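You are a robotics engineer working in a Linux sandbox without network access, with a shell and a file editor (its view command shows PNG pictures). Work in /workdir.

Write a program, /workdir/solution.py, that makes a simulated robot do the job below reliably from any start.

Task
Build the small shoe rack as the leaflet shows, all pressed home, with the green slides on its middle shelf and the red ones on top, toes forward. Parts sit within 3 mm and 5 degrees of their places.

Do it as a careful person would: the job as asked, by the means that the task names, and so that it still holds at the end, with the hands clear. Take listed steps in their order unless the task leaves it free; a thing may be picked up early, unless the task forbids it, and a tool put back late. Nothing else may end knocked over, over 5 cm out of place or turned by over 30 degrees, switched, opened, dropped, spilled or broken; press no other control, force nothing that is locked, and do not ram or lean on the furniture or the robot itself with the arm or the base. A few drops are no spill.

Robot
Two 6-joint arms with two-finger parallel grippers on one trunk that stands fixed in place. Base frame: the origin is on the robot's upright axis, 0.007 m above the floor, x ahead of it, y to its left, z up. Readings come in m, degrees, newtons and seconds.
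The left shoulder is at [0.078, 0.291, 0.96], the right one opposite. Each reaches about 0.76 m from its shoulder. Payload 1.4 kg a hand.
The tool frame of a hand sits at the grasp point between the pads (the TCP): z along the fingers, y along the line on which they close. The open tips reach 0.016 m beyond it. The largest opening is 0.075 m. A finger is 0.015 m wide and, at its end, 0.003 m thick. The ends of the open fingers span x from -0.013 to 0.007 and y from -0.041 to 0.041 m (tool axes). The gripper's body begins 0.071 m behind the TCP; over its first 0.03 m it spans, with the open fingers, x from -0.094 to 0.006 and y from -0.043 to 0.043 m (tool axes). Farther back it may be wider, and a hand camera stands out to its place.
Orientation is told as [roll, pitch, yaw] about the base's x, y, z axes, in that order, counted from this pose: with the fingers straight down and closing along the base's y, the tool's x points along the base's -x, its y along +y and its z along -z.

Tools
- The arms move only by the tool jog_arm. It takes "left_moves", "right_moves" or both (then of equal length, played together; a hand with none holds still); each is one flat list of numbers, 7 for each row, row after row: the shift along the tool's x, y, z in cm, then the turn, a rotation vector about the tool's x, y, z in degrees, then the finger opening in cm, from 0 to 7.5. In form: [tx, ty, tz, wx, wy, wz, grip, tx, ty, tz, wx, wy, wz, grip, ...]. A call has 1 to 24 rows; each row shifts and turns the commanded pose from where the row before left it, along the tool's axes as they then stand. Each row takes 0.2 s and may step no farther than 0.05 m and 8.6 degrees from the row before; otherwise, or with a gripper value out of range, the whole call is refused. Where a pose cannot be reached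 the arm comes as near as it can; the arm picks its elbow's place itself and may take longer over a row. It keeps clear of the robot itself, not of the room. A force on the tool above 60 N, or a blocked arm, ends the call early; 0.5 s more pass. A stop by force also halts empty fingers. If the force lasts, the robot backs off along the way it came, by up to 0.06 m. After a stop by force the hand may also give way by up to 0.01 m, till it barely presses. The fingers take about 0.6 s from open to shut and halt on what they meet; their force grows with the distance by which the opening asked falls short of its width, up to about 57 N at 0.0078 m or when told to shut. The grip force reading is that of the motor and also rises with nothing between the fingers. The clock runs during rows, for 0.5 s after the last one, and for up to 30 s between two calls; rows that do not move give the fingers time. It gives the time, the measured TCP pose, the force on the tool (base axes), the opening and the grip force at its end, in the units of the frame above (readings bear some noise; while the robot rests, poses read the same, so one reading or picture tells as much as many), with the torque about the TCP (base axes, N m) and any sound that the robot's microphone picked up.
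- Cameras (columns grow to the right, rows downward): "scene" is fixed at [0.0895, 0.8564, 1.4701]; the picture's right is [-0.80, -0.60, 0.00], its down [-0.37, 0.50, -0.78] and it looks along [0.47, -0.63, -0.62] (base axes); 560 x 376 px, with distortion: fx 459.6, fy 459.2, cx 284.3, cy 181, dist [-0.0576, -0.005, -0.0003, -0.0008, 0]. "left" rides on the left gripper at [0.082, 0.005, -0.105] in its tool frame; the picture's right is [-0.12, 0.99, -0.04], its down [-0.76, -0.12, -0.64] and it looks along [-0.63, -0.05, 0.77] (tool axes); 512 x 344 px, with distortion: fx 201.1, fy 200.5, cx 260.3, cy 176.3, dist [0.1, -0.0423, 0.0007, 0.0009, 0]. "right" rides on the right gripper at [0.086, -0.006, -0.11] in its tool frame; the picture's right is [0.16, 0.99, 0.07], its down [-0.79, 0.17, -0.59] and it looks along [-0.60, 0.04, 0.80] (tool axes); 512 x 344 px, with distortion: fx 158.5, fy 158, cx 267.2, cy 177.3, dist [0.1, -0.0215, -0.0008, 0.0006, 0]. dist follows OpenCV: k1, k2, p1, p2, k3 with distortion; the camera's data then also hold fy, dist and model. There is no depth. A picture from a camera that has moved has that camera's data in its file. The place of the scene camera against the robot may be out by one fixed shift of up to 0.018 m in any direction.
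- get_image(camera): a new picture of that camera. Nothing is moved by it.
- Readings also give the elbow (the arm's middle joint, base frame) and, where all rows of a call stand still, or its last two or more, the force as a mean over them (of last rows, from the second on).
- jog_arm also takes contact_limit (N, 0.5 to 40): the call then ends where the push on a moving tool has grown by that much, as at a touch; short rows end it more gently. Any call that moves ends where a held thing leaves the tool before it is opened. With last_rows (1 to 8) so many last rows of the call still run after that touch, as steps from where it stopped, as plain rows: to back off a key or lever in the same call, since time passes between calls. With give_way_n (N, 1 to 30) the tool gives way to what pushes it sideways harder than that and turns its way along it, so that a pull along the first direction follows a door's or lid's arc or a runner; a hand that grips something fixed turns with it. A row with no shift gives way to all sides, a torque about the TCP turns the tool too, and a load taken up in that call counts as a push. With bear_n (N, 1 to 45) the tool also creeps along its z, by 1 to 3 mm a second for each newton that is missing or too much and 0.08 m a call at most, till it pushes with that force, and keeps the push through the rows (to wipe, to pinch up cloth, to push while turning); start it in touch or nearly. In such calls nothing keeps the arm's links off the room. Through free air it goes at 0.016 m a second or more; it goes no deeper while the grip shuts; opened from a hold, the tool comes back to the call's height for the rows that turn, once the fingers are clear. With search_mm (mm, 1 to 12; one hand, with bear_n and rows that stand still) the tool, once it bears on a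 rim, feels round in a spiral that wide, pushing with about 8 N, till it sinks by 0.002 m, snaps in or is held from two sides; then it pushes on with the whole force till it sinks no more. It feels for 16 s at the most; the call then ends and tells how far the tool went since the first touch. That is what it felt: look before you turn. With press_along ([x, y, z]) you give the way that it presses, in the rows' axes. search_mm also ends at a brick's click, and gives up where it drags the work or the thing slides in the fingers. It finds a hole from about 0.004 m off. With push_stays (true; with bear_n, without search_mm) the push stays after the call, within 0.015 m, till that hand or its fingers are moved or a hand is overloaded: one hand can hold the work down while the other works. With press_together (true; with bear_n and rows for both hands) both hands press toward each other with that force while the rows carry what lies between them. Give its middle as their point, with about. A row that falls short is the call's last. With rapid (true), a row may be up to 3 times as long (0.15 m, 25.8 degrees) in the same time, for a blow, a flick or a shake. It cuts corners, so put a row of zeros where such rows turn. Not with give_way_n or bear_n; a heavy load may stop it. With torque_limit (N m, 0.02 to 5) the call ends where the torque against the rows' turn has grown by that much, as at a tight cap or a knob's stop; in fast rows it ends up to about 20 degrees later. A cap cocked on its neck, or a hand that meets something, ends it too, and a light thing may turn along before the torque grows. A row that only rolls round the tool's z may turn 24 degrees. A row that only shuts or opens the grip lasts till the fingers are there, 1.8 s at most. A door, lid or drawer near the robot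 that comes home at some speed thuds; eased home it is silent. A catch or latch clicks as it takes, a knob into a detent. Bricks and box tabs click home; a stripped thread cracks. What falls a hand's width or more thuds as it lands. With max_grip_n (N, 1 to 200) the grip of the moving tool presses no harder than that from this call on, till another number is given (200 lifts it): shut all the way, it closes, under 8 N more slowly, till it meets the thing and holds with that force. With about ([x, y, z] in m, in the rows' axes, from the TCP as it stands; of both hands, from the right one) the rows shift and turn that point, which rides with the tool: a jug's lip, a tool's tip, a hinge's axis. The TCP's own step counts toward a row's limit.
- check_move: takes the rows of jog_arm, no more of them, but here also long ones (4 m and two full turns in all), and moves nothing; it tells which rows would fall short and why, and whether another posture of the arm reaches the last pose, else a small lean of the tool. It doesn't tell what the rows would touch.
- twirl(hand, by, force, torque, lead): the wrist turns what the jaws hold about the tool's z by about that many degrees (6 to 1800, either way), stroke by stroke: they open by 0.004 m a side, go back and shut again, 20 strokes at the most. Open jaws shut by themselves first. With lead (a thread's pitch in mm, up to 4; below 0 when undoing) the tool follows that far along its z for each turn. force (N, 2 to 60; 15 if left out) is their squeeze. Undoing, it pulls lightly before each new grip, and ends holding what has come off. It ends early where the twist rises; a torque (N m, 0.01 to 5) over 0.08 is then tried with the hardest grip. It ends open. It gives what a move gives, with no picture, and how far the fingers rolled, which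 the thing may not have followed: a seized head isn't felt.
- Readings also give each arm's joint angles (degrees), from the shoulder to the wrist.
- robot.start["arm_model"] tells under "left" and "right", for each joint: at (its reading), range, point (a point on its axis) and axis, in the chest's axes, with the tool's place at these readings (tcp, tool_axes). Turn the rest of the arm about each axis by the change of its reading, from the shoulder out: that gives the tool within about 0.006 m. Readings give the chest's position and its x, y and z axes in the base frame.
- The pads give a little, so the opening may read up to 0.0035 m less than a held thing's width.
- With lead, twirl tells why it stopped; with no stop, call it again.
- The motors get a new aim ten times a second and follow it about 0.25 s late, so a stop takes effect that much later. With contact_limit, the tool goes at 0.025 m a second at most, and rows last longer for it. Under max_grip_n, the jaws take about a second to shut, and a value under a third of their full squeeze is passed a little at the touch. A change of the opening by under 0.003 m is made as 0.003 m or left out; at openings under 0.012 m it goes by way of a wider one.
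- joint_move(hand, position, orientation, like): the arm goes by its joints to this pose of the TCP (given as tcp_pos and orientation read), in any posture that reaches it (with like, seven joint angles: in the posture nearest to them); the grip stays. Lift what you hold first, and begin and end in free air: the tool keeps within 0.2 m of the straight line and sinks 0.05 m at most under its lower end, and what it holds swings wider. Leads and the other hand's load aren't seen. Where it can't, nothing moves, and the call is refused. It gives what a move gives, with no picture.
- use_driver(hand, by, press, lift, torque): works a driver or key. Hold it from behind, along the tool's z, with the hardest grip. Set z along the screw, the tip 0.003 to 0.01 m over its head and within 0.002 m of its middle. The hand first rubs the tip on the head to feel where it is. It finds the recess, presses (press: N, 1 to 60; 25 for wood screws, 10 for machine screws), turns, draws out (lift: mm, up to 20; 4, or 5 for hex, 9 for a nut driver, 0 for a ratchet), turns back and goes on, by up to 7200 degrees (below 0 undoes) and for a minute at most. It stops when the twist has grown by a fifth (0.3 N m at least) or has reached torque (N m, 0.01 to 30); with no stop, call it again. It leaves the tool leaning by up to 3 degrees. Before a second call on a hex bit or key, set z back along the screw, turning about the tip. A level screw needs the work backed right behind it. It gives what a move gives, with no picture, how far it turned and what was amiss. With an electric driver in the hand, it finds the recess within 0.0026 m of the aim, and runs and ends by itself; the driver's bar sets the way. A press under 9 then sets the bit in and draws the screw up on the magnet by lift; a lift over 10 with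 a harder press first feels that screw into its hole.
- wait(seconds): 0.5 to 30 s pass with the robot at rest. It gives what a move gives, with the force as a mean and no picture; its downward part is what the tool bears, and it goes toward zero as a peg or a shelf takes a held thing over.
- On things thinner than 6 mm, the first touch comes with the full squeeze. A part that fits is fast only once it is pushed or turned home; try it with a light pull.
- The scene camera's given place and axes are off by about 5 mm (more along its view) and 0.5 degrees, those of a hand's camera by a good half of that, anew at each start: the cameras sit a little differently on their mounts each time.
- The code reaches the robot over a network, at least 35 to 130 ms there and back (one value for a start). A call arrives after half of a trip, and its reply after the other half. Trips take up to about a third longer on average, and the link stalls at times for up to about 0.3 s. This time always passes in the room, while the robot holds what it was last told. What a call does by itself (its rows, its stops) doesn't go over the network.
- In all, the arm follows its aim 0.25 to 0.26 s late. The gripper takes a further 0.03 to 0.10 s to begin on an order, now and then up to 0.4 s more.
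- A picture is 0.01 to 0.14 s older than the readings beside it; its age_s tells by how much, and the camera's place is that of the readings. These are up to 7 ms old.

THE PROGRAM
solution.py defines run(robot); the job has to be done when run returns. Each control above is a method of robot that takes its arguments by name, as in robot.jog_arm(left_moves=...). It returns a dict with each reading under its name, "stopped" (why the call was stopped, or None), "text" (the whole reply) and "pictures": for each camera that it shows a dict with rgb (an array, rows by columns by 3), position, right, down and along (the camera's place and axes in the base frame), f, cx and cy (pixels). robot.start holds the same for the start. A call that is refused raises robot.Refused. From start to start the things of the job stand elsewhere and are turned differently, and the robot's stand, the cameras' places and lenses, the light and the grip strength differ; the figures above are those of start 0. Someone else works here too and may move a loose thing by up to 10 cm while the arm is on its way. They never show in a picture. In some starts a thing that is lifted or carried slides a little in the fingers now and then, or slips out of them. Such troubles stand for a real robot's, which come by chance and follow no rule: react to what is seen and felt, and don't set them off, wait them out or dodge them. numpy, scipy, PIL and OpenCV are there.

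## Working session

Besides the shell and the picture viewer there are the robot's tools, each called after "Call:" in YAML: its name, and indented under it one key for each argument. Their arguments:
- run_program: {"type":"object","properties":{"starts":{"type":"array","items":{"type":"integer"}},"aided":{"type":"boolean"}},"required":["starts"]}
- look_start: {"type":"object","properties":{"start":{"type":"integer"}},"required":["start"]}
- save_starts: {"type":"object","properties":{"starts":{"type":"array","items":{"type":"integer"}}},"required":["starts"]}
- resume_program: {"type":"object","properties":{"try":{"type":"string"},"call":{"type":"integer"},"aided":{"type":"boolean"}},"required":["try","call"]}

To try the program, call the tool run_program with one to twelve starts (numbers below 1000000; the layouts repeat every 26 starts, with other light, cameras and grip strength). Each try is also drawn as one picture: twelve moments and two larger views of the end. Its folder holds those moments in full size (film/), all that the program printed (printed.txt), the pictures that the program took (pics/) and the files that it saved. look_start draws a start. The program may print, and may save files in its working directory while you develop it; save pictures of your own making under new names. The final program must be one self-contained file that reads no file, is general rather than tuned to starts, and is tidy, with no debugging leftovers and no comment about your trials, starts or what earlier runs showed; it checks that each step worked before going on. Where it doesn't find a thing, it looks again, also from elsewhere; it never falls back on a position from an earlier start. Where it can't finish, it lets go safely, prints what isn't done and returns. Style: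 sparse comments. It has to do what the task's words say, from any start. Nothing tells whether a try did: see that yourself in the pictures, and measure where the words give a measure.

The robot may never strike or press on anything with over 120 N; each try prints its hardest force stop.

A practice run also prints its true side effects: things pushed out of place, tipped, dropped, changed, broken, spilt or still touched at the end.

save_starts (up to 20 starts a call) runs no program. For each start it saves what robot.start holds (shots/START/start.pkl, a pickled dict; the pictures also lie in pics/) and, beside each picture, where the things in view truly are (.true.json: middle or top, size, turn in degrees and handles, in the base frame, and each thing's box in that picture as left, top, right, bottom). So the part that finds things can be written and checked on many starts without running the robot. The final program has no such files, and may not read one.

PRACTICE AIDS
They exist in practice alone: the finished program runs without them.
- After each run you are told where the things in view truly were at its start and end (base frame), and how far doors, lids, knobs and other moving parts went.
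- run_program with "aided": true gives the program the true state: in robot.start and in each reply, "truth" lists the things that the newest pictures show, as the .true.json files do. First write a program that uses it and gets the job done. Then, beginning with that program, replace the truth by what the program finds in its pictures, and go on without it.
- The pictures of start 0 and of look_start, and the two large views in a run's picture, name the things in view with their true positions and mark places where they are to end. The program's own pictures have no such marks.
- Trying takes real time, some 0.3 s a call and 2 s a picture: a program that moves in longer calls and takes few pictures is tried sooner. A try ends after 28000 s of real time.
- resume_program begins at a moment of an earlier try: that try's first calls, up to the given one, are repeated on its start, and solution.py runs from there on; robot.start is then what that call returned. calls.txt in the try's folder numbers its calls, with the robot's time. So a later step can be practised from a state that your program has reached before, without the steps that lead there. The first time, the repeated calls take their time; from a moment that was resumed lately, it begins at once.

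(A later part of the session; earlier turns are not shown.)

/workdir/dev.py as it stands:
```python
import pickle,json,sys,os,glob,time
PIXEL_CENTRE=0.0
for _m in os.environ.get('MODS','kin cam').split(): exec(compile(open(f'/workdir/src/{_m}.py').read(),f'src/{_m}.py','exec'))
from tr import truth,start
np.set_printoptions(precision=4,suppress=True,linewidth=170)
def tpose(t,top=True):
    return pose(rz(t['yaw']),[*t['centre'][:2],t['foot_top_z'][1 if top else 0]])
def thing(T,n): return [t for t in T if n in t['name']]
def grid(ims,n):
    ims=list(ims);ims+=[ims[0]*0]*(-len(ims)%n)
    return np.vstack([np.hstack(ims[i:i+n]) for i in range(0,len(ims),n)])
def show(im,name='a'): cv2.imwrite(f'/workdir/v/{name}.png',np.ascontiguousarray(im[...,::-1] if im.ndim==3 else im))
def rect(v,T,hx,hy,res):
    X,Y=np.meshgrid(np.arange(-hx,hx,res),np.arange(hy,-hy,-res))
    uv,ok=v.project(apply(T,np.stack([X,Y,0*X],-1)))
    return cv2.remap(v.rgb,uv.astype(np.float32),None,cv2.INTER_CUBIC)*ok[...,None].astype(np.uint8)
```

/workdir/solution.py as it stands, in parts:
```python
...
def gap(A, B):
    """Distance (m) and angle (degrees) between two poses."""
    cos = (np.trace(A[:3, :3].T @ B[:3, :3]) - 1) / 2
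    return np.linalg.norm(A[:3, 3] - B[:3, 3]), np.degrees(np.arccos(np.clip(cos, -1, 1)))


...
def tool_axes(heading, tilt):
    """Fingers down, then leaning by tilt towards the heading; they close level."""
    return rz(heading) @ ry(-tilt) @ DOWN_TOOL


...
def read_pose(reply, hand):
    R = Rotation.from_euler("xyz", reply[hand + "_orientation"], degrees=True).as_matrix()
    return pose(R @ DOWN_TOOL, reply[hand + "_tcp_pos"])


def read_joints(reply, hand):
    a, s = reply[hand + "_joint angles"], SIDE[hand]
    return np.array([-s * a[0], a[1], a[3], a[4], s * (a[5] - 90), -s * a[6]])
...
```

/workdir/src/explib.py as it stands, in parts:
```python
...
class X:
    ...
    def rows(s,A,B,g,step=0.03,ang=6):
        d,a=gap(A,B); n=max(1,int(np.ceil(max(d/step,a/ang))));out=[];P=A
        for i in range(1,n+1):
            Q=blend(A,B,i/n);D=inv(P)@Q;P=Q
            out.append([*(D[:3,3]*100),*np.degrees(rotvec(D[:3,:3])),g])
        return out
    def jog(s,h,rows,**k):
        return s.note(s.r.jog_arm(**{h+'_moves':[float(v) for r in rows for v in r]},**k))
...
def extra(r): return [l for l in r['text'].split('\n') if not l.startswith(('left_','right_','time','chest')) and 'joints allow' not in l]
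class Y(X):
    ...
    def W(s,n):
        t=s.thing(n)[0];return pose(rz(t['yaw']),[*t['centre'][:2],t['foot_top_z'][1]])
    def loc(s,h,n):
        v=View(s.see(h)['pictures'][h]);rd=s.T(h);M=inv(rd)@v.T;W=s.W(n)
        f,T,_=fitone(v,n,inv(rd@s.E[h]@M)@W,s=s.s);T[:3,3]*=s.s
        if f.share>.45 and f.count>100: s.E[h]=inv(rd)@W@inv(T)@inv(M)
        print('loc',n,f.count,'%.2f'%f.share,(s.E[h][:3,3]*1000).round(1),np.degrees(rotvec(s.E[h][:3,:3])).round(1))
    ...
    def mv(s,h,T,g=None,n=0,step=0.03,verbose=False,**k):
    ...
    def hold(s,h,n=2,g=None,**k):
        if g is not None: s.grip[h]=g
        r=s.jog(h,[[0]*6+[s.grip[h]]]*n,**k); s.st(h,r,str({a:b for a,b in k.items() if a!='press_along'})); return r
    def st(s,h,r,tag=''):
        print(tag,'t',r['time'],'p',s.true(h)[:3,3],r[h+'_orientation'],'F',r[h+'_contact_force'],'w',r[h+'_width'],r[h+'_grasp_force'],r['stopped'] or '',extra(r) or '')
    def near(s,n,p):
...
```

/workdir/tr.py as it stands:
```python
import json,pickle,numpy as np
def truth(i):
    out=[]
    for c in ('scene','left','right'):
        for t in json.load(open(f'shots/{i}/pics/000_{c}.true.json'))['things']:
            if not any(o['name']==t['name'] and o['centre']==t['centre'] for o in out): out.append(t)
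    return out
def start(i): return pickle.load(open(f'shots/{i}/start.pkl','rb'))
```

View /workdir/v/a.png

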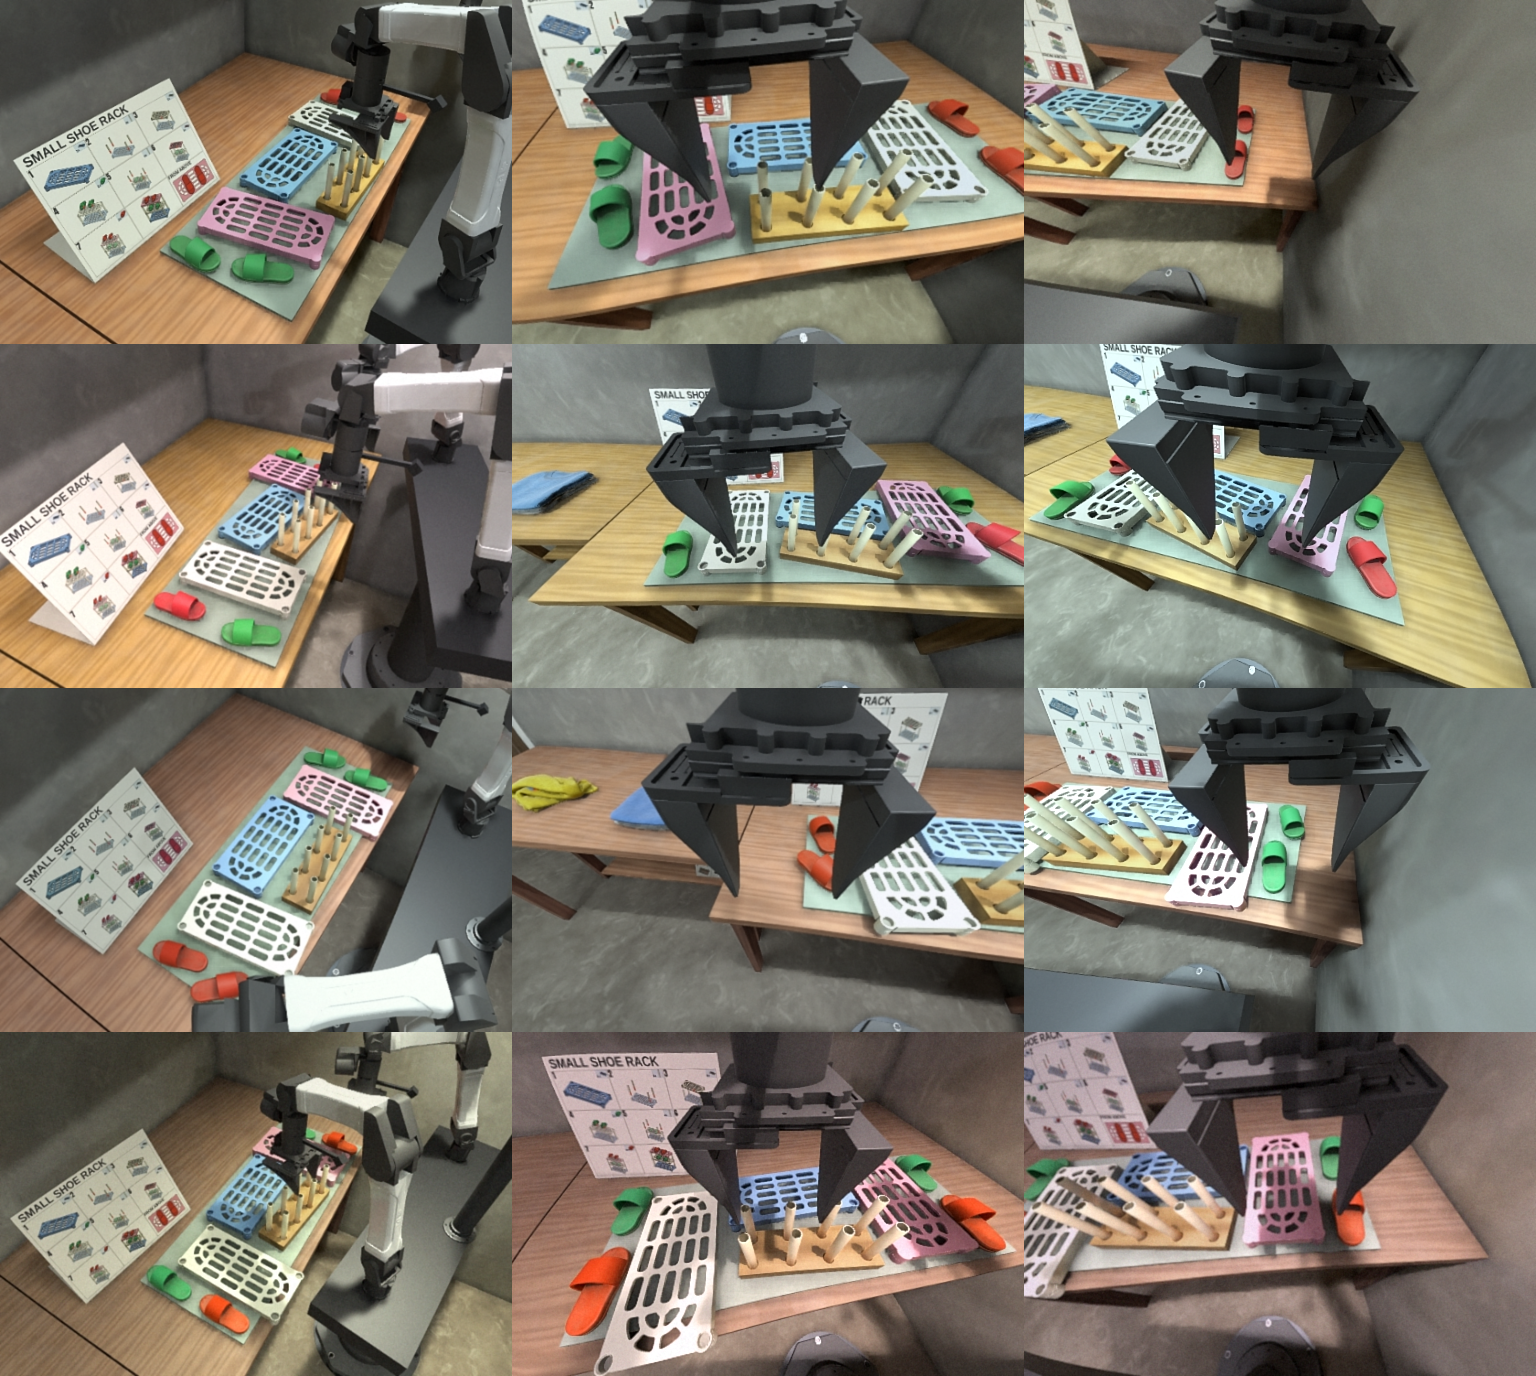

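```bash
cd /workdir && mkdir -p old && cp -r src old/src1 && cat > src/kin.py <<'EOF'
import itertools

import cv2
import numpy as np
from scipy.spatial.transform import Rotation

# ---------------------------------------------------------------- poses

UP = np.array([0.0, 0.0, 1.0])
DOWN_TOOL = np.diag([-1.0, 1.0, -1.0])
SIDE = {"left": 1.0, "right": -1.0}
OTHER = {"left": "right", "right": "left"}


def rot(v):
    v = np.asarray(v, float)
    if v.ndim == 1:
        return cv2.Rodrigues(v)[0]
    return Rotation.from_rotvec(v.reshape(-1, 3)).as_matrix().reshape(v.shape + (3,))


def rotvec(R):
    return Rotation.from_matrix(R).as_rotvec()


def about(axis, deg):
    a = np.radians(deg)
    i, j = (axis + 1) % 3, (axis + 2) % 3
    R = np.zeros(np.shape(a) + (3, 3))
    R[..., axis, axis] = 1
    R[..., i, i] = R[..., j, j] = np.cos(a)
    R[..., j, i] = np.sin(a)
    R[..., i, j] = -R[..., j, i]
    return R


def rx(deg):
    return about(0, deg)


def ry(deg):
    return about(1, deg)


def rz(deg):
    return about(2, deg)


def pose(R, p=(0, 0, 0)):
    T = np.zeros(np.broadcast_shapes(np.shape(R)[:-2], np.shape(p)[:-1]) + (4, 4))
    T[..., :3, :3], T[..., :3, 3], T[..., 3, 3] = R, p, 1
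    return T


def shift(x=0.0, y=0.0, z=0.0):
    return pose(np.eye(3), np.stack(np.broadcast_arrays(x, y, z), -1))


def twist(x):
    return pose(rot(x[..., 3:6]), x[..., :3])


def untwist(T):
    return np.concatenate([T[..., :3, 3], rotvec(T[..., :3, :3])], -1)


inv = np.linalg.inv


def apply(T, P):
    """Points P carried by a pose, or by each of a stack of poses."""
    if T.ndim == 2:
        return np.asarray(P) @ T[:3, :3].T + T[:3, 3]
    return P @ np.swapaxes(T[..., :3, :3], -1, -2) + T[..., None, :3, 3]


def scaled(T, s):
    return pose(T[..., :3, :3], T[..., :3, 3] * s)


def length(v):
    return np.linalg.norm(v, axis=-1)


def unit(v):
    return v / np.maximum(length(v), 1e-12)[..., None]


def yaw_of(T):
    return np.degrees(np.arctan2(T[..., 1, 0], T[..., 0, 0]))


def tilt_of(T):
    return np.degrees(np.arccos(np.clip(T[..., 2, 2], -1, 1)))


def wrap(deg, period=360.0):
    return (deg + period / 2) % period - period / 2


def gap(A, B):
    """Distance (m) and angle (degrees) between two poses."""
    cos = ((A[..., :3, :3] * B[..., :3, :3]).sum((-1, -2)) - 1) / 2
    return length(A[..., :3, 3] - B[..., :3, 3]), np.degrees(np.arccos(np.clip(cos, -1, 1)))


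def blend(A, B, t):
    t = np.asarray(t, float)[..., None]
    turn = rotvec(A[:3, :3].T @ B[:3, :3])
    return pose(A[:3, :3] @ rot(turn * t), A[:3, 3] + t * (B[:3, 3] - A[:3, 3]))


def tool_axes(heading, tilt):
    """Fingers down, then leaning by tilt towards the heading; they close level."""
    return rz(heading) @ ry(-np.asarray(tilt, float)) @ DOWN_TOOL


def combinations(*values):
    return [a.ravel() for a in np.meshgrid(*values, indexing="ij")]


# ---------------------------------------------------------------- arm geometry

SHOULDER_Z, UPPER_ARM, WRIST_LINK = 0.96, 0.264, 0.074
FOREARM, FOREARM_BEND = np.hypot(0.245, 0.06), np.arctan2(0.06, 0.245)
TCP_FROM_WRIST = np.array([0.044, 0.0, 0.1663])
JOINT_LOW = np.array([-148.0, -88, 2, -88, -88, -118])
JOINT_HIGH = np.array([148.0, 118, 175, 88, 88, 118])
LEVEL_TOOL = np.array([[0.0, 0, 1], [0, 1, 0], [-1, 0, 0]])


def arm_base(hand):
    return np.array([0.06, 0.3 * SIDE[hand], SHOULDER_Z])


def bearing(hand, p):
    d = p - arm_base(hand)
    return np.degrees(np.arctan2(d[..., 1], d[..., 0]))


def forward(hand, q):
    """Tool pose, and a point on each joint's axis and that axis."""
    q = np.moveaxis(np.asarray(q, float), -1, 0)
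    swing = rz(q[0])
    shoulder = arm_base(hand) + 0.02 * swing[..., 0]
    elbow = shoulder + UPPER_ARM * (swing @ ry(q[1]))[..., 2]
    fore = elbow + swing @ ry(q[1] + q[2] - 90) @ [0.245, 0, 0.06]
    link = swing @ ry(q[1] + q[2] + q[3] - 90)
    wrist = fore + WRIST_LINK * link[..., 0]
    R = link @ rz(q[4]) @ rx(q[5]) @ LEVEL_TOOL
    points = np.stack([shoulder - 0.02 * swing[..., 0], shoulder, elbow, fore, wrist, wrist], -2)
    axes = np.stack([swing[..., 2], swing[..., 1], swing[..., 1], swing[..., 1], link[..., 2], R[..., 2]], -2)
    return pose(R, wrist + R @ TCP_FROM_WRIST), points, axes


def inverse(hand, T):
    """Joint angles for tool poses and the room (degrees, 1 for 1 mm of reach) that they leave."""
    w = T[..., :3, 3] - T[..., :3, :3] @ TCP_FROM_WRIST - arm_base(hand)
    swing = np.degrees(np.arctan2(w[..., 1], w[..., 0]))
    M = rz(-swing) @ T[..., :3, :3] @ LEVEL_TOOL.T
    pitch = np.arctan2(-M[..., 2, 0], M[..., 0, 0])
    r = length(w[..., :2]) - 0.02 - WRIST_LINK * np.cos(pitch)
    h = w[..., 2] + WRIST_LINK * np.sin(pitch)
    d = np.hypot(r, h)
    bend = np.arccos(np.clip((d * d - UPPER_ARM ** 2 - FOREARM ** 2) / (2 * UPPER_ARM * FOREARM), -1, 1))
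    lean = np.arctan2(r, h) - np.arctan2(FOREARM * np.sin(bend), UPPER_ARM + FOREARM * np.cos(bend))
    bend = bend + FOREARM_BEND
    q = np.degrees(np.stack([np.radians(swing), lean, bend, pitch - lean - bend + np.pi / 2,
                             np.arcsin(np.clip(M[..., 1, 0], -1, 1)), np.arctan2(-M[..., 1, 2], M[..., 1, 1])], -1))
    return q, np.minimum(np.minimum(q - JOINT_LOW, JOINT_HIGH - q).min(-1), 1000 * (UPPER_ARM + FOREARM - d))


def jacobian(hand, q):
    T, points, axes = forward(hand, q)
    return np.concatenate([np.cross(axes, T[:3, 3] - points), axes], 1).T


def read_pose(reply, hand):
    R = Rotation.from_euler("xyz", reply[hand + "_orientation"], degrees=True).as_matrix()
    return pose(R @ DOWN_TOOL, reply[hand + "_tcp_pos"])


def read_joints(reply, hand):
    a, s = reply[hand + "_joint angles"], SIDE[hand]
    return np.array([-s * a[0], a[1], a[3], a[4], s * (a[5] - 90), -s * a[6]])
EOF
cat > reach.py <<'EOF'
from dev import *
for i in range(26):
    T=truth(i);b=thing(T,'blue')[0];s=b['size'][0]/.3;B=tpose(b)
    if B[0,1]<0: B=B@pose(rz(180))
    pk=thing(T,'pink'); cr=thing(T,'cream')
    ps='left' if (pk[0]['centre'][1]>b['centre'][1] if pk else cr[0]['centre'][1]<b['centre'][1]) else 'right'
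    o=[]
    tl=np.arange(0,91,2.)
    for cx in (-1,1):
        p=apply(B,(cx*.1376*s,.0625*s,.133*s+.127*s-.016+.008))
        o.append(min(int(tl[np.argmax(np.r_[inverse(h,pose(tool_axes(bearing(h,p),tl),p))[1][:-1]>8,True])]) for h in SIDE))
    out=[]
    for lev,h in ((1,OTHER[ps]),(2,ps),(2,OTHER[ps])):
        r=[]
        for col in (0,.056):
          for flip in (1,-1):
            G=B@pose(tool_axes((0 if h=='left' else 180)+(flip<0)*180,tl*flip),(-SIDE[h]*col*s,-.066*s,lev*.133*s+.024))
            ok=inverse(h,G)[1]>6
            r.append('%2d-%2d'%(tl[ok][0],tl[ok][-1]) if ok.any() else '  -  ')
        out.append(' '.join(r))
    print('%2d s%.2f'%(i,s),B[:2,3].round(2),'%4d'%wrap(yaw_of(B)+90),ps[0],o,' | '.join(out))
print([ (i,round(thing(truth(i),'blue')[0]['size'][0]/.3,3),round(thing(truth(i+26),'blue')[0]['size'][0]/.3,3),thing(truth(i),'blue')[0]['centre'],thing(truth(i+26),'blue')[0]['centre']) for i in range(4)])
EOF
python reach.py
```

```text
 0 s0.96 [0.55 0.08]    2 l [36, 48] 40-90   -   30-90   -   | 46-90 34-64 52-82 40-82 | 60-90   -   56-90   -  
 1 s0.96 [0.57 0.02]  -22 r [56, 36]   -     -     -     -   | 50-90   -   42-90   -   |   -     -     -     -  
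 2 s1.08 [ 0.57 -0.03]   -3 r [54, 46] 40-90   -   32-90 16-64 | 60-90   -   58-90 46-68 | 68-90   -   68-90 52-64
 3 s1.07 [0.54 0.18]    8 r [36, 54]  2-82  0-82  0-78  0-82 | 76-90   -   72-90   -   | 56-82 44-82   -     -  
 4 s1.00 [0.6  0.03]   -3 l [54, 54] 48-90   -   38-90   -   | 74-90 60-66 80-82 70-82 | 68-90   -   66-90   -  
 5 s0.99 [ 0.53 -0.07]   -9 r [50, 32] 38-90   -   30-90 14-68 | 40-90   -   40-90 28-54 | 64-90   -   64-90 50-68
 6 s0.95 [0.43 0.02]  -10 r [24, 20]  0-88 12-72  0-82  0-82 | 28-90   -   26-90   -   | 38-88 28-72 46-82 36-82
 7 s0.93 [ 0.55 -0.07]   19 r [38, 46] 36-90   -   26-90   -   |   -     -     -     -   | 52-90   -   42-90   -  
 8 s0.95 [ 0.49 -0.01]  -20 l [42, 22] 12-90   -    4-90   -   |   -     -     -     -   | 34-90   -   28-90   -  
 9 s1.03 [0.48 0.02]  -15 l [38, 24] 14-90   -    4-90   -   | 68-82 52-82   -     -   | 36-90   -   30-90   -  
10 s1.00 [0.47 0.1 ]    5 r [24, 40]  0-90 34-54  0-82  4-82 | 50-90   -   44-90   -   | 36-90 34-54 42-82 32-82
11 s0.99 [0.47 0.  ]   -2 r [30, 28]  8-90   -    0-90 16-66 | 36-90   -   34-90   -   | 38-90   -   40-90 28-66
12 s1.04 [ 0.5  -0.05]   14 r [34, 42] 26-90   -   14-90   -   |   -     -     -     -   | 48-90   -   38-90   -  
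13 s1.01 [ 0.53 -0.  ]  -13 r [48, 36] 30-82 16-82 30-78 14-78 | 46-90   -   40-90   -   | 74-82 64-82   -     -  
14 s1.07 [ 0.54 -0.18]   -1 l [54, 40]  4-78  0-80  0-56  0-62 | 74-90   -   68-90   -   |   -     -     -     -  
15 s0.93 [0.54 0.14]   -1 l [34, 46] 48-90   -   38-90   -   | 70-72 46-80   -     -   | 64-90   -   56-90   -  
16 s0.94 [ 0.5  -0.03]   -9 r [40, 26] 20-90 22-54 14-84  2-76 | 36-90   -   32-90   -   | 52-90 38-54 54-84 42-76
17 s1.02 [0.44 0.17]   -3 r [22, 32]  0-72  0-80  0-58  0-68 | 52-90   -   44-90   -   |   -     -     -     -  
18 s1.04 [0.49 0.06]   -5 r [34, 36]  4-84  4-78  0-82  0-82 | 46-90   -   40-90   -   | 52-84 40-78   -     -  
19 s1.01 [ 0.5  -0.13]  -15 r [50, 22] 44-90   -   36-90 18-64 | 30-90   -   32-90 22-66 | 68-90   -   68-90 52-64
20 s0.99 [ 0.58 -0.17]    2 l [58, 48] 28-68 14-72   -     -   | 80-90   -   72-90   -   |   -     -     -     -  
21 s1.03 [0.43 0.14]   16 r [16, 40]  0-90   -    0-88 28-70 | 54-90   -   50-90 38-54 | 24-90   -   26-90 28-70
22 s0.98 [0.46 0.17]   10 r [18, 36]  0-84 12-78  0-80  0-84 | 58-90   -   54-90   -   | 30-84 24-78 42-72 34-76
23 s1.04 [0.54 0.07]   -7 r [44, 44] 18-82  6-82 14-72  2-74 | 58-90   -   50-90   -   | 78-82 66-82   -     -  
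24 s1.02 [0.47 0.12]   -7 r [30, 36]  0-80  0-84  0-66  0-70 | 50-90   -   42-90   -   |   -     -     -     -  
25 s1.01 [0.52 0.11]  -16 l [42, 38] 36-90   -   26-90   -   |   -     -     -     -   | 54-90   -   44-90   -  
[(0, 0.96, 0.96, [0.548, 0.076, 0.759], [0.548, 0.076, 0.759]), (1, 0.963, 0.963, [0.575, 0.02, 0.762], [0.575, 0.02, 0.762]), (2, 1.077, 1.077, [0.568, -0.034, 0.763], [0.568, -0.034, 0.763]), (3, 1.073, 1.073, [0.536, 0.178, 0.76], [0.536, 0.178, 0.76])]
```

```bash
cd /workdir && cat > e6.py <<'EOF'
def run(robot):
    x=Y(robot);h='left';D=[]
    def rec(tag):
        r=x.last;D.append((tag,inverse(h,x.cmd[h])[0],inverse(h,x.T(h))[0],np.r_[r[h+'_contact_force'],r[h+'_moment']],r['time']))
    def toq(q,tag,n=0):
        T=forward(h,q)[0];r=x.jog(h,x.rows(x.cmd[h],T,x.grip[h])+[[0]*6+[x.grip[h]]]*n);x.cmd[h]=T;rec(tag)
        if r['stopped'] or extra(r): print(r['stopped'],extra(r))
    rec('start');x.hold(h,2);rec('start')
    q0=inverse(h,pose(tool_axes(-20,35),(.55,.15,.95)))[0]
    toq(q0,'go');toq(q0,'go');toq(q0,'go')
    for d in [.3,.6,.9,1.2,1.5,1.8,2.1,1.8,1.5,1.2,.9,.6,.3,0,-.3,-.6,-.9,-1,-1.1,-1.2,-1.3,-1.4,-1.5,-1.6,0,0,2,2,-2,-2]: toq(q0+d,'hy')
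    B=x.W('blue');p=apply(B,(-.143*x.s,0,0))
    for tl in (50,):
        G=pose(tool_axes(bearing(h,p),tl),p+[0,0,.016]);G=G@shift(0,0,-.01)
        x.mv(h,shift(z=.1)@G,0.);x.loc(h,'blue')
        x.mv(h,shift(z=.01)@G,n=2);rec('pr')
        q1=inverse(h,x.cmd[h])[0]
        for d in (0,5,10,15,20,25,30,35,40,30,20,10,0):
            r=x.mv(h,shift(z=-d/1000)@G);rec('pr')
            if r['stopped']: break
    pickle.dump(D,open('d.pkl','wb'))
EOF
cat src/kin.py src/cam.py src/fit.py src/geofit.py src/explib.py e6.py > solution.py
```

```text
(no output)
```

Call:
run_program:
  starts: [0,4,6,10,11,13]
  aided: true

```text
start 0: the program ran to its end; ended at 46 s after 52 calls; force stops 0; side effects: the hand isn't clear of kr base; picture: runs/008_start0/film.png
truly, at the start (base frame, m): small blue shelf middle [0.548, 0.076, 0.759], turned -88.0 degrees; small green slide middle [0.398, 0.409, 0.769], turned 28.0 degrees; small green slide middle [0.543, 0.46, 0.769], turned -178.0 degrees; small red slide middle [0.446, -0.338, 0.769], turned 9.0 degrees; small red slide middle [0.615, -0.324, 0.769], turned 12.0 degrees; small cream shelf middle [0.532, -0.166, 0.759], turned 0.0 degrees; small pink shelf middle [0.466, 0.303, 0.759], turned -165.0 degrees; short tube middle [0.405, -0.053, 0.811], turned 18.0 degrees; short tube middle [0.359, -0.055, 0.811], turned 171.0 degrees; short tube middle [0.402, 0.014, 0.811], turned 82.0 degrees; short tube middle [0.356, 0.012, 0.811], turned -16.0 degrees; short tube middle [0.399, 0.081, 0.811], turned -179.0 degrees; short tube middle [0.353, 0.079, 0.811], turned 3.0 degrees; short tube middle [0.396, 0.148, 0.811], turned -175.0 degrees; short tube middle [0.35, 0.146, 0.811],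 turned -59.0 degrees; tube block middle [0.378, 0.047, 0.757], turned 93.0 degrees
truly, at the end (base frame, m): small blue shelf middle [0.548, 0.076, 0.759], turned -88.0 degrees; small green slide middle [0.398, 0.409, 0.769], turned 28.0 degrees; small green slide middle [0.543, 0.46, 0.769], turned -178.0 degrees; small red slide middle [0.446, -0.338, 0.769], turned 9.0 degrees; small red slide middle [0.615, -0.324, 0.769], turned 12.0 degrees; small cream shelf middle [0.532, -0.166, 0.759], turned 0.0 degrees; small pink shelf middle [0.466, 0.303, 0.759], turned -165.0 degrees; short tube middle [0.405, -0.053, 0.811], turned 18.0 degrees; short tube middle [0.359, -0.055, 0.811], turned 171.0 degrees; short tube middle [0.402, 0.014, 0.811], turned 82.0 degrees; short tube middle [0.356, 0.012, 0.811], turned -16.0 degrees; short tube middle [0.399, 0.081, 0.811], turned -179.0 degrees; short tube middle [0.353, 0.079, 0.811], turned 3.0 degrees; short tube middle [0.396, 0.148, 0.811], turned -175.0 degrees; short tube middle [0.35, 0.146, 0.811], turned -59.0 degrees; rack board middle [0.494, 0.061, 0.739], turned -84.0 degrees
{} t 1.0 p [0.2984 0.1506 0.977 ] [-0.5, -0.1, -0.4] F [0.0, -0.6, -0.2] w 0.075 0.1  
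loc blue 474 0.98 [ 5.7 -2.7 -1.4] [ 1.1  1.  -4.4]
settle 8.9/2.2 1.8/0.6 1.4/0.3

start 4: the program ran to its end; ended at 46 s after 52 calls; force stops 0; side effects: the hand isn't clear of kr base; picture: runs/008_start4/film.png
truly, at the start (base frame, m): small blue shelf middle [0.597, 0.027, 0.772], turned -93.0 degrees; small green slide middle [0.497, 0.421, 0.782], turned 20.0 degrees; small green slide middle [0.583, -0.37, 0.782], turned -26.0 degrees; small red slide middle [0.436, -0.361, 0.782], turned -15.0 degrees; small red slide middle [0.668, 0.406, 0.782], turned -171.0 degrees; small cream shelf middle [0.533, -0.21, 0.772], turned -3.0 degrees; small pink shelf middle [0.592, 0.272, 0.772], turned -176.0 degrees; short tube middle [0.45, -0.081, 0.827], turned -48.0 degrees; short tube middle [0.402, -0.076, 0.827], turned 36.0 degrees; short tube middle [0.456, -0.011, 0.827], turned 125.0 degrees; short tube middle [0.408, -0.006, 0.827], turned -21.0 degrees; short tube middle [0.463, 0.059, 0.827], turned 8.0 degrees; short tube middle [0.415, 0.063, 0.827], turned -116.0 degrees; short tube middle [0.47, 0.129, 0.827], turned 24.0 degrees; short tube middle [0.422, 0.133, 0.827], turned -103.0 degrees; tube block middle [0.436, 0.026, 0.77], turned 85.0 degrees
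truly, at the end (base frame, m): small blue shelf middle [0.597, 0.027, 0.772], turned -93.0 degrees; small green slide middle [0.497, 0.421, 0.782], turned 20.0 degrees; small green slide middle [0.583, -0.37, 0.782], turned -26.0 degrees; small red slide middle [0.436, -0.361, 0.782], turned -15.0 degrees; small red slide middle [0.668, 0.406, 0.782], turned -171.0 degrees; small cream shelf middle [0.533, -0.21, 0.772], turned -3.0 degrees; small pink shelf middle [0.593, 0.272, 0.772], turned -176.0 degrees; short tube middle [0.45, -0.081, 0.827], turned -48.0 degrees; short tube middle [0.402, -0.076, 0.827], turned 36.0 degrees; short tube middle [0.456, -0.011, 0.827], turned 125.0 degrees; short tube middle [0.408, -0.006, 0.827], turned -21.0 degrees; short tube middle [0.463, 0.059, 0.827], turned 8.0 degrees; short tube middle [0.415, 0.063, 0.827], turned -116.0 degrees; short tube middle [0.47, 0.129, 0.827], turned 24.0 degrees; short tube middle [0.422, 0.133, 0.827], turned -103.0 degrees; rack board middle [0.538, 0.03, 0.751], turned -93.0 degrees
{} t 1.0 p [0.2605 0.4644 0.9887] [0.4, 0.2, 0.5] F [0.1, 0.9, -0.5] w 0.075 0.0  
loc blue 475 0.97 [ 6.4 -1.7  0.2] [-3.1  2.2  2.7]
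settle 5.5/2.1 2.1/0.8 1.3/0.4

start 6: the program ran to its end; ended at 45 s after 52 calls; force stops 0; side effects: the hand isn't clear of kr tube4; picture: runs/008_start6/film.png
truly, at the start (base frame, m): small blue shelf middle [0.426, 0.019, 0.775], turned 80.0 degrees; small green slide middle [0.366, 0.446, 0.784], turned -17.0 degrees; small green slide middle [0.388, -0.333, 0.784], turned -7.0 degrees; small red slide middle [0.522, 0.412, 0.784], turned 174.0 degrees; small red slide middle [0.221, -0.33, 0.784], turned 171.0 degrees; small cream shelf middle [0.364, 0.323, 0.769], turned 171.0 degrees; small pink shelf middle [0.348, -0.21, 0.775], turned 173.0 degrees; short tube middle [0.274, -0.046, 0.826], turned -25.0 degrees; short tube middle [0.231, -0.031, 0.826], turned -78.0 degrees; short tube middle [0.295, 0.018, 0.826], turned -58.0 degrees; short tube middle [0.252, 0.032, 0.826], turned -132.0 degrees; short tube middle [0.316, 0.081, 0.826], turned 110.0 degrees; short tube middle [0.273, 0.095, 0.826], turned 48.0 degrees; short tube middle [0.337, 0.144, 0.826], turned 86.0 degrees; short tube middle [0.294, 0.159, 0.826], turned 83.0 degrees; tube block middle [0.284, 0.057, 0.773], turned 72.0 degrees
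truly, at the end (base frame, m): small blue shelf middle [0.43, 0.015, 0.775], turned 81.0 degrees; small green slide middle [0.366, 0.446, 0.784], turned -17.0 degrees; small green slide middle [0.388, -0.333, 0.784], turned -7.0 degrees; small red slide middle [0.522, 0.412, 0.784], turned 174.0 degrees; small red slide middle [0.221, -0.33, 0.784], turned 171.0 degrees; small cream shelf middle [0.364, 0.323, 0.769], turned 171.0 degrees; small pink shelf middle [0.348, -0.21, 0.775], turned 173.0 degrees; short tube middle [0.274, -0.046, 0.826], turned -25.0 degrees; short tube middle [0.231, -0.031, 0.826], turned -78.0 degrees; short tube middle [0.295, 0.018, 0.826], turned -58.0 degrees; short tube middle [0.252, 0.032, 0.826], turned -132.0 degrees; short tube middle [0.316, 0.081, 0.826], turned 110.0 degrees; short tube middle [0.273, 0.095, 0.826], turned 48.0 degrees; short tube middle [0.337, 0.144, 0.826], turned 86.0 degrees; short tube middle [0.294, 0.159, 0.826], turned 83.0 degrees; rack board middle [0.382, 0.053, 0.755], turned -99.0 degrees
{} t 1.0 p [0.3239 0.227  0.9945] [-0.4, -0.3, -0.6] F [-0.7, -0.1, 0.8] w 0.075 0.2  
STOP None ['left hand out of reach, approached as far as the arm can: row 8 (row 8: the arm would meet the other arm; short by 0.021 m and 2.0 degrees)']
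loc blue 129 0.89 [-3.  -8.1 -2.3] [-0.5 -2.5  1.6]
settle 79.8/8.3 79.6/7.9 42.0/4.4

start 10: the program ran to its end; ended at 44 s after 52 calls; force stops 0; side effects: the hand isn't clear of kr base; picture: runs/008_start10/film.png
truly, at the start (base frame, m): small blue shelf middle [0.468, 0.098, 0.774], turned -85.0 degrees; small green slide middle [0.499, -0.275, 0.784], turned -175.0 degrees; small green slide middle [0.454, 0.47, 0.784], turned -155.0 degrees; small red slide middle [0.303, -0.326, 0.784], turned 33.0 degrees; small red slide middle [0.213, 0.483, 0.784], turned 88.0 degrees; small cream shelf middle [0.399, 0.325, 0.774], turned -175.0 degrees; small pink shelf middle [0.441, -0.164, 0.774], turned -173.0 degrees; short tube middle [0.342, -0.021, 0.828], turned 21.0 degrees; short tube middle [0.294, -0.024, 0.828], turned 21.0 degrees; short tube middle [0.338, 0.048, 0.828], turned -86.0 degrees; short tube middle [0.291, 0.046, 0.828], turned 67.0 degrees; short tube middle [0.335, 0.118, 0.828], turned 107.0 degrees; short tube middle [0.287, 0.116, 0.828], turned -39.0 degrees; short tube middle [0.331, 0.188, 0.828], turned 170.0 degrees; short tube middle [0.283, 0.185, 0.828], turned -171.0 degrees; tube block middle [0.313, 0.082, 0.772], turned 93.0 degrees
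truly, at the end (base frame, m): small blue shelf middle [0.468, 0.098, 0.774], turned -85.0 degrees; small green slide middle [0.499, -0.275, 0.784], turned -175.0 degrees; small green slide middle [0.454, 0.47, 0.784], turned -155.0 degrees; small red slide middle [0.303, -0.326, 0.784], turned 33.0 degrees; small red slide middle [0.213, 0.483, 0.784], turned 88.0 degrees; small cream shelf middle [0.4, 0.325, 0.774], turned -175.0 degrees; small pink shelf middle [0.441, -0.164, 0.774], turned -173.0 degrees; short tube middle [0.342, -0.021, 0.828], turned 21.0 degrees; short tube middle [0.294, -0.024, 0.828], turned 21.0 degrees; short tube middle [0.339, 0.048, 0.828], turned -86.0 degrees; short tube middle [0.291, 0.046, 0.828], turned 67.0 degrees; short tube middle [0.335, 0.118, 0.828], turned 107.0 degrees; short tube middle [0.287, 0.116, 0.828], turned -39.0 degrees; short tube middle [0.331, 0.188, 0.828], turned 170.0 degrees; short tube middle [0.283, 0.185, 0.828], turned -171.0 degrees; rack board middle [0.411, 0.093, 0.753], turned -85.0 degrees
{} t 1.0 p [0.3054 0.135  0.9928] [-0.7, -0.2, -0.4] F [0.1, -0.3, -1.3] w 0.0749 0.1  
loc blue 541 0.97 [ 3.8 -2.7  8.3] [ 0.9  1.6 -4. ]
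settle 6.5/2.7 1.3/0.9 1.3/0.6

start 11: the program ran to its end; ended at 47 s after 52 calls; force stops 0; side effects: the hand isn't clear of kr base; picture: runs/008_start11/film.png
truly, at the start (base frame, m): small blue shelf middle [0.473, 0.004, 0.766], turned -92.0 degrees; small green slide middle [0.37, 0.43, 0.776], turned -173.0 degrees; small green slide middle [0.514, 0.412, 0.776], turned 6.0 degrees; small red slide middle [0.286, -0.363, 0.776], turned -8.0 degrees; small red slide middle [0.52, -0.381, 0.776], turned 3.0 degrees; small cream shelf middle [0.429, 0.285, 0.766], turned 175.0 degrees; small pink shelf middle [0.378, -0.234, 0.766], turned 180.0 degrees; short tube middle [0.298, -0.066, 0.82], turned -98.0 degrees; short tube middle [0.252, -0.054, 0.82], turned 123.0 degrees; short tube middle [0.315, 0.001, 0.82], turned 134.0 degrees; short tube middle [0.269, 0.013, 0.82], turned -48.0 degrees; short tube middle [0.332, 0.068, 0.82], turned 84.0 degrees; short tube middle [0.286, 0.08, 0.82], turned 126.0 degrees; short tube middle [0.349, 0.135, 0.82], turned -159.0 degrees; short tube middle [0.303, 0.147, 0.82], turned 28.0 degrees; tube block middle [0.301, 0.04, 0.764], turned 76.0 degrees
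truly, at the end (base frame, m): small blue shelf middle [0.473, 0.004, 0.766], turned -92.0 degrees; small green slide middle [0.37, 0.43, 0.776], turned -173.0 degrees; small green slide middle [0.514, 0.412, 0.776], turned 6.0 degrees; small red slide middle [0.286, -0.363, 0.776], turned -8.0 degrees; small red slide middle [0.52, -0.381, 0.776], turned 3.0 degrees; small cream shelf middle [0.429, 0.285, 0.766], turned 175.0 degrees; small pink shelf middle [0.378, -0.234, 0.766], turned 180.0 degrees; short tube middle [0.298, -0.066, 0.82], turned -98.0 degrees; short tube middle [0.252, -0.054, 0.82], turned 123.0 degrees; short tube middle [0.315, 0.001, 0.82], turned 134.0 degrees; short tube middle [0.269, 0.013, 0.82], turned -48.0 degrees; short tube middle [0.332, 0.068, 0.82], turned 84.0 degrees; short tube middle [0.286, 0.08, 0.82], turned 126.0 degrees; short tube middle [0.349, 0.135, 0.82], turned -159.0 degrees; short tube middle [0.303, 0.147, 0.82], turned 28.0 degrees; rack board middle [0.401, 0.024, 0.745], turned -96.0 degrees
{} t 1.0 p [0.2891 0.4119 0.9841] [0.4, 0.8, 0.7] F [0.2, 0.3, -0.1] w 0.075 0.1  
loc blue 535 0.92 [-11.7  -7.8  -9.5] [ 0.6 -5.5 -0.1]
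settle 5.4/1.2 2.5/0.6 0.7/0.5

start 13: the program ran to its end; ended at 49 s after 52 calls; force stops 0; side effects: the hand isn't clear of kr base; picture: runs/008_start13/film.png
truly, at the start (base frame, m): small blue shelf middle [0.532, -0.005, 0.774], turned -103.0 degrees; small green slide middle [0.495, 0.393, 0.785], turned -4.0 degrees; small green slide middle [0.644, 0.363, 0.785], turned 0.0 degrees; small red slide middle [0.291, -0.343, 0.785], turned -26.0 degrees; small red slide middle [0.462, -0.393, 0.785], turned -14.0 degrees; small cream shelf middle [0.526, 0.251, 0.774], turned 167.0 degrees; small pink shelf middle [0.407, -0.245, 0.774], turned 164.0 degrees; short tube middle [0.362, -0.072, 0.829], turned 126.0 degrees; short tube middle [0.315, -0.06, 0.829], turned -171.0 degrees; short tube middle [0.379, -0.003, 0.829], turned 29.0 degrees; short tube middle [0.332, 0.009, 0.829], turned -159.0 degrees; short tube middle [0.396, 0.066, 0.829], turned 130.0 degrees; short tube middle [0.349, 0.077, 0.829], turned -121.0 degrees; short tube middle [0.413, 0.135, 0.829], turned -142.0 degrees; short tube middle [0.365, 0.146, 0.829], turned -45.0 degrees; tube block middle [0.364, 0.037, 0.772], turned 76.0 degrees
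truly, at the end (base frame, m): small blue shelf middle [0.532, -0.005, 0.774], turned -103.0 degrees; small green slide middle [0.495, 0.393, 0.785], turned -4.0 degrees; small green slide middle [0.644, 0.363, 0.785], turned 0.0 degrees; small red slide middle [0.291, -0.343, 0.785], turned -26.0 degrees; small red slide middle [0.462, -0.393, 0.785], turned -14.0 degrees; small cream shelf middle [0.527, 0.25, 0.774], turned 167.0 degrees; small pink shelf middle [0.407, -0.245, 0.774], turned 164.0 degrees; short tube middle [0.362, -0.072, 0.829], turned 126.0 degrees; short tube middle [0.315, -0.06, 0.829], turned -171.0 degrees; short tube middle [0.379, -0.003, 0.829], turned 29.0 degrees; short tube middle [0.332, 0.009, 0.829], turned -159.0 degrees; short tube middle [0.396, 0.066, 0.829], turned 130.0 degrees; short tube middle [0.349, 0.077, 0.829], turned -121.0 degrees; short tube middle [0.413, 0.135, 0.829], turned -142.0 degrees; short tube middle [0.365, 0.146, 0.829], turned -45.0 degrees; rack board middle [0.467, 0.013, 0.753], turned -103.0 degrees
{} t 1.0 p [0.2872 0.4158 0.9898] [0.3, 0.6, 0.5] F [-0.3, 0.1, -0.5] w 0.0749 0.1  
loc blue 523 0.97 [ 9.4 -0.3  0.2] [ 1.2  1.3 -0. ]
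settle 4.6/2.0 2.1/0.6 0.7/0.6
```

```bash
ls -la --time-style=full-iso /workdir/runs /workdir/solution.py
```

```text
-rw-r--r--  1 agent agent 20267 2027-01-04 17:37:51.708657400 +0000 /workdir/solution.py

/workdir/runs:
total 56
drwxr-xr-x 14 agent agent 4096 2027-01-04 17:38:36.098324892 +0000 .
drwxr-xr-x  9 agent agent 4096 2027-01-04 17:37:51.686323018 +0000 ..
drwxr-xr-x  4 agent agent 4096 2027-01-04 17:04:27.190238472 +0000 003_start0
drwxr-xr-x  4 agent agent 4096 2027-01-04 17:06:20.606243256 +0000 004_start0
drwxr-xr-x  4 agent agent 4096 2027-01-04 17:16:13.610268268 +0000 005_start0
drwxr-xr-x  4 agent agent 4096 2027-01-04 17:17:57.750272660 +0000 006_start0
drwxr-xr-x  4 agent agent 4096 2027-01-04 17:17:58.558272694 +0000 006_start3
drwxr-xr-x  4 agent agent 4096 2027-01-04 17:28:11.434298544 +0000 007_start0
drwxr-xr-x  4 agent agent 4096 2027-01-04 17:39:08.082326241 +0000 008_start0
drwxr-xr-x  4 agent agent 4096 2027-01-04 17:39:07.922326234 +0000 008_start10
drwxr-xr-x  4 agent agent 4096 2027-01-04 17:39:25.442326973 +0000 008_start11
drwxr-xr-x  4 agent agent 4096 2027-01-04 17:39:28.198327089 +0000 008_start13
drwxr-xr-x  4 agent agent 4096 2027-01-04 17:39:11.382326380 +0000 008_start4
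drwxr-xr-x  4 agent agent 4096 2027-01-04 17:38:59.574325882 +0000 008_start6
```

```bash
cd /workdir && cat > a1.py <<'EOF'
from dev import *
import matplotlib;matplotlib.use('Agg');import matplotlib.pyplot as plt
f,ax=plt.subplots(3,6,figsize=(18,9))
for st in (0,4,10,11,13):
    D=pickle.load(open(f'runs/008_start{st}/d.pkl','rb'))
    H=[d for d in D if d[0] in('hy','go')]
    c=np.array([d[1] for d in H]);m=np.array([d[2] for d in H])
    P=[d for d in D if d[0]=='pr']
    for S,row in ((P,1),(H,2)):
        e=np.array([d[1]-d[2] for d in S]);tau=np.array([-jacobian('left',d[2]).T@d[3] for d in S])
        for j in range(6): ax[row,j].plot(e[:,j],tau[:,j],'.-')
        print(st,'K',np.array([np.polyfit(np.radians(e[:,j]),tau[:,j],1)[0] for j in range(6)]).round(1))
    if st in(0,4,10):
      for j in range(6): ax[0,j].plot(c[:,j]-c[0,j],m[:,j]-c[0,j],'.-');ax[0,j].grid(True)
    if st==0:
        for d in P: print(d[3],forward('left',d[2])[0][:3,3],(d[1]-d[2]).round(1))
plt.tight_layout();plt.savefig('v/a.png',dpi=80)
EOF
python a1.py
```

```text
Traceback (most recent call last):
  File "/workdir/a1.py", line 2, in <module>
    import matplotlib;matplotlib.use('Agg');import matplotlib.pyplot as plt
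    ^^^^^^^^^^^^^^^^^
ModuleNotFoundError: No module named 'matplotlib'
```

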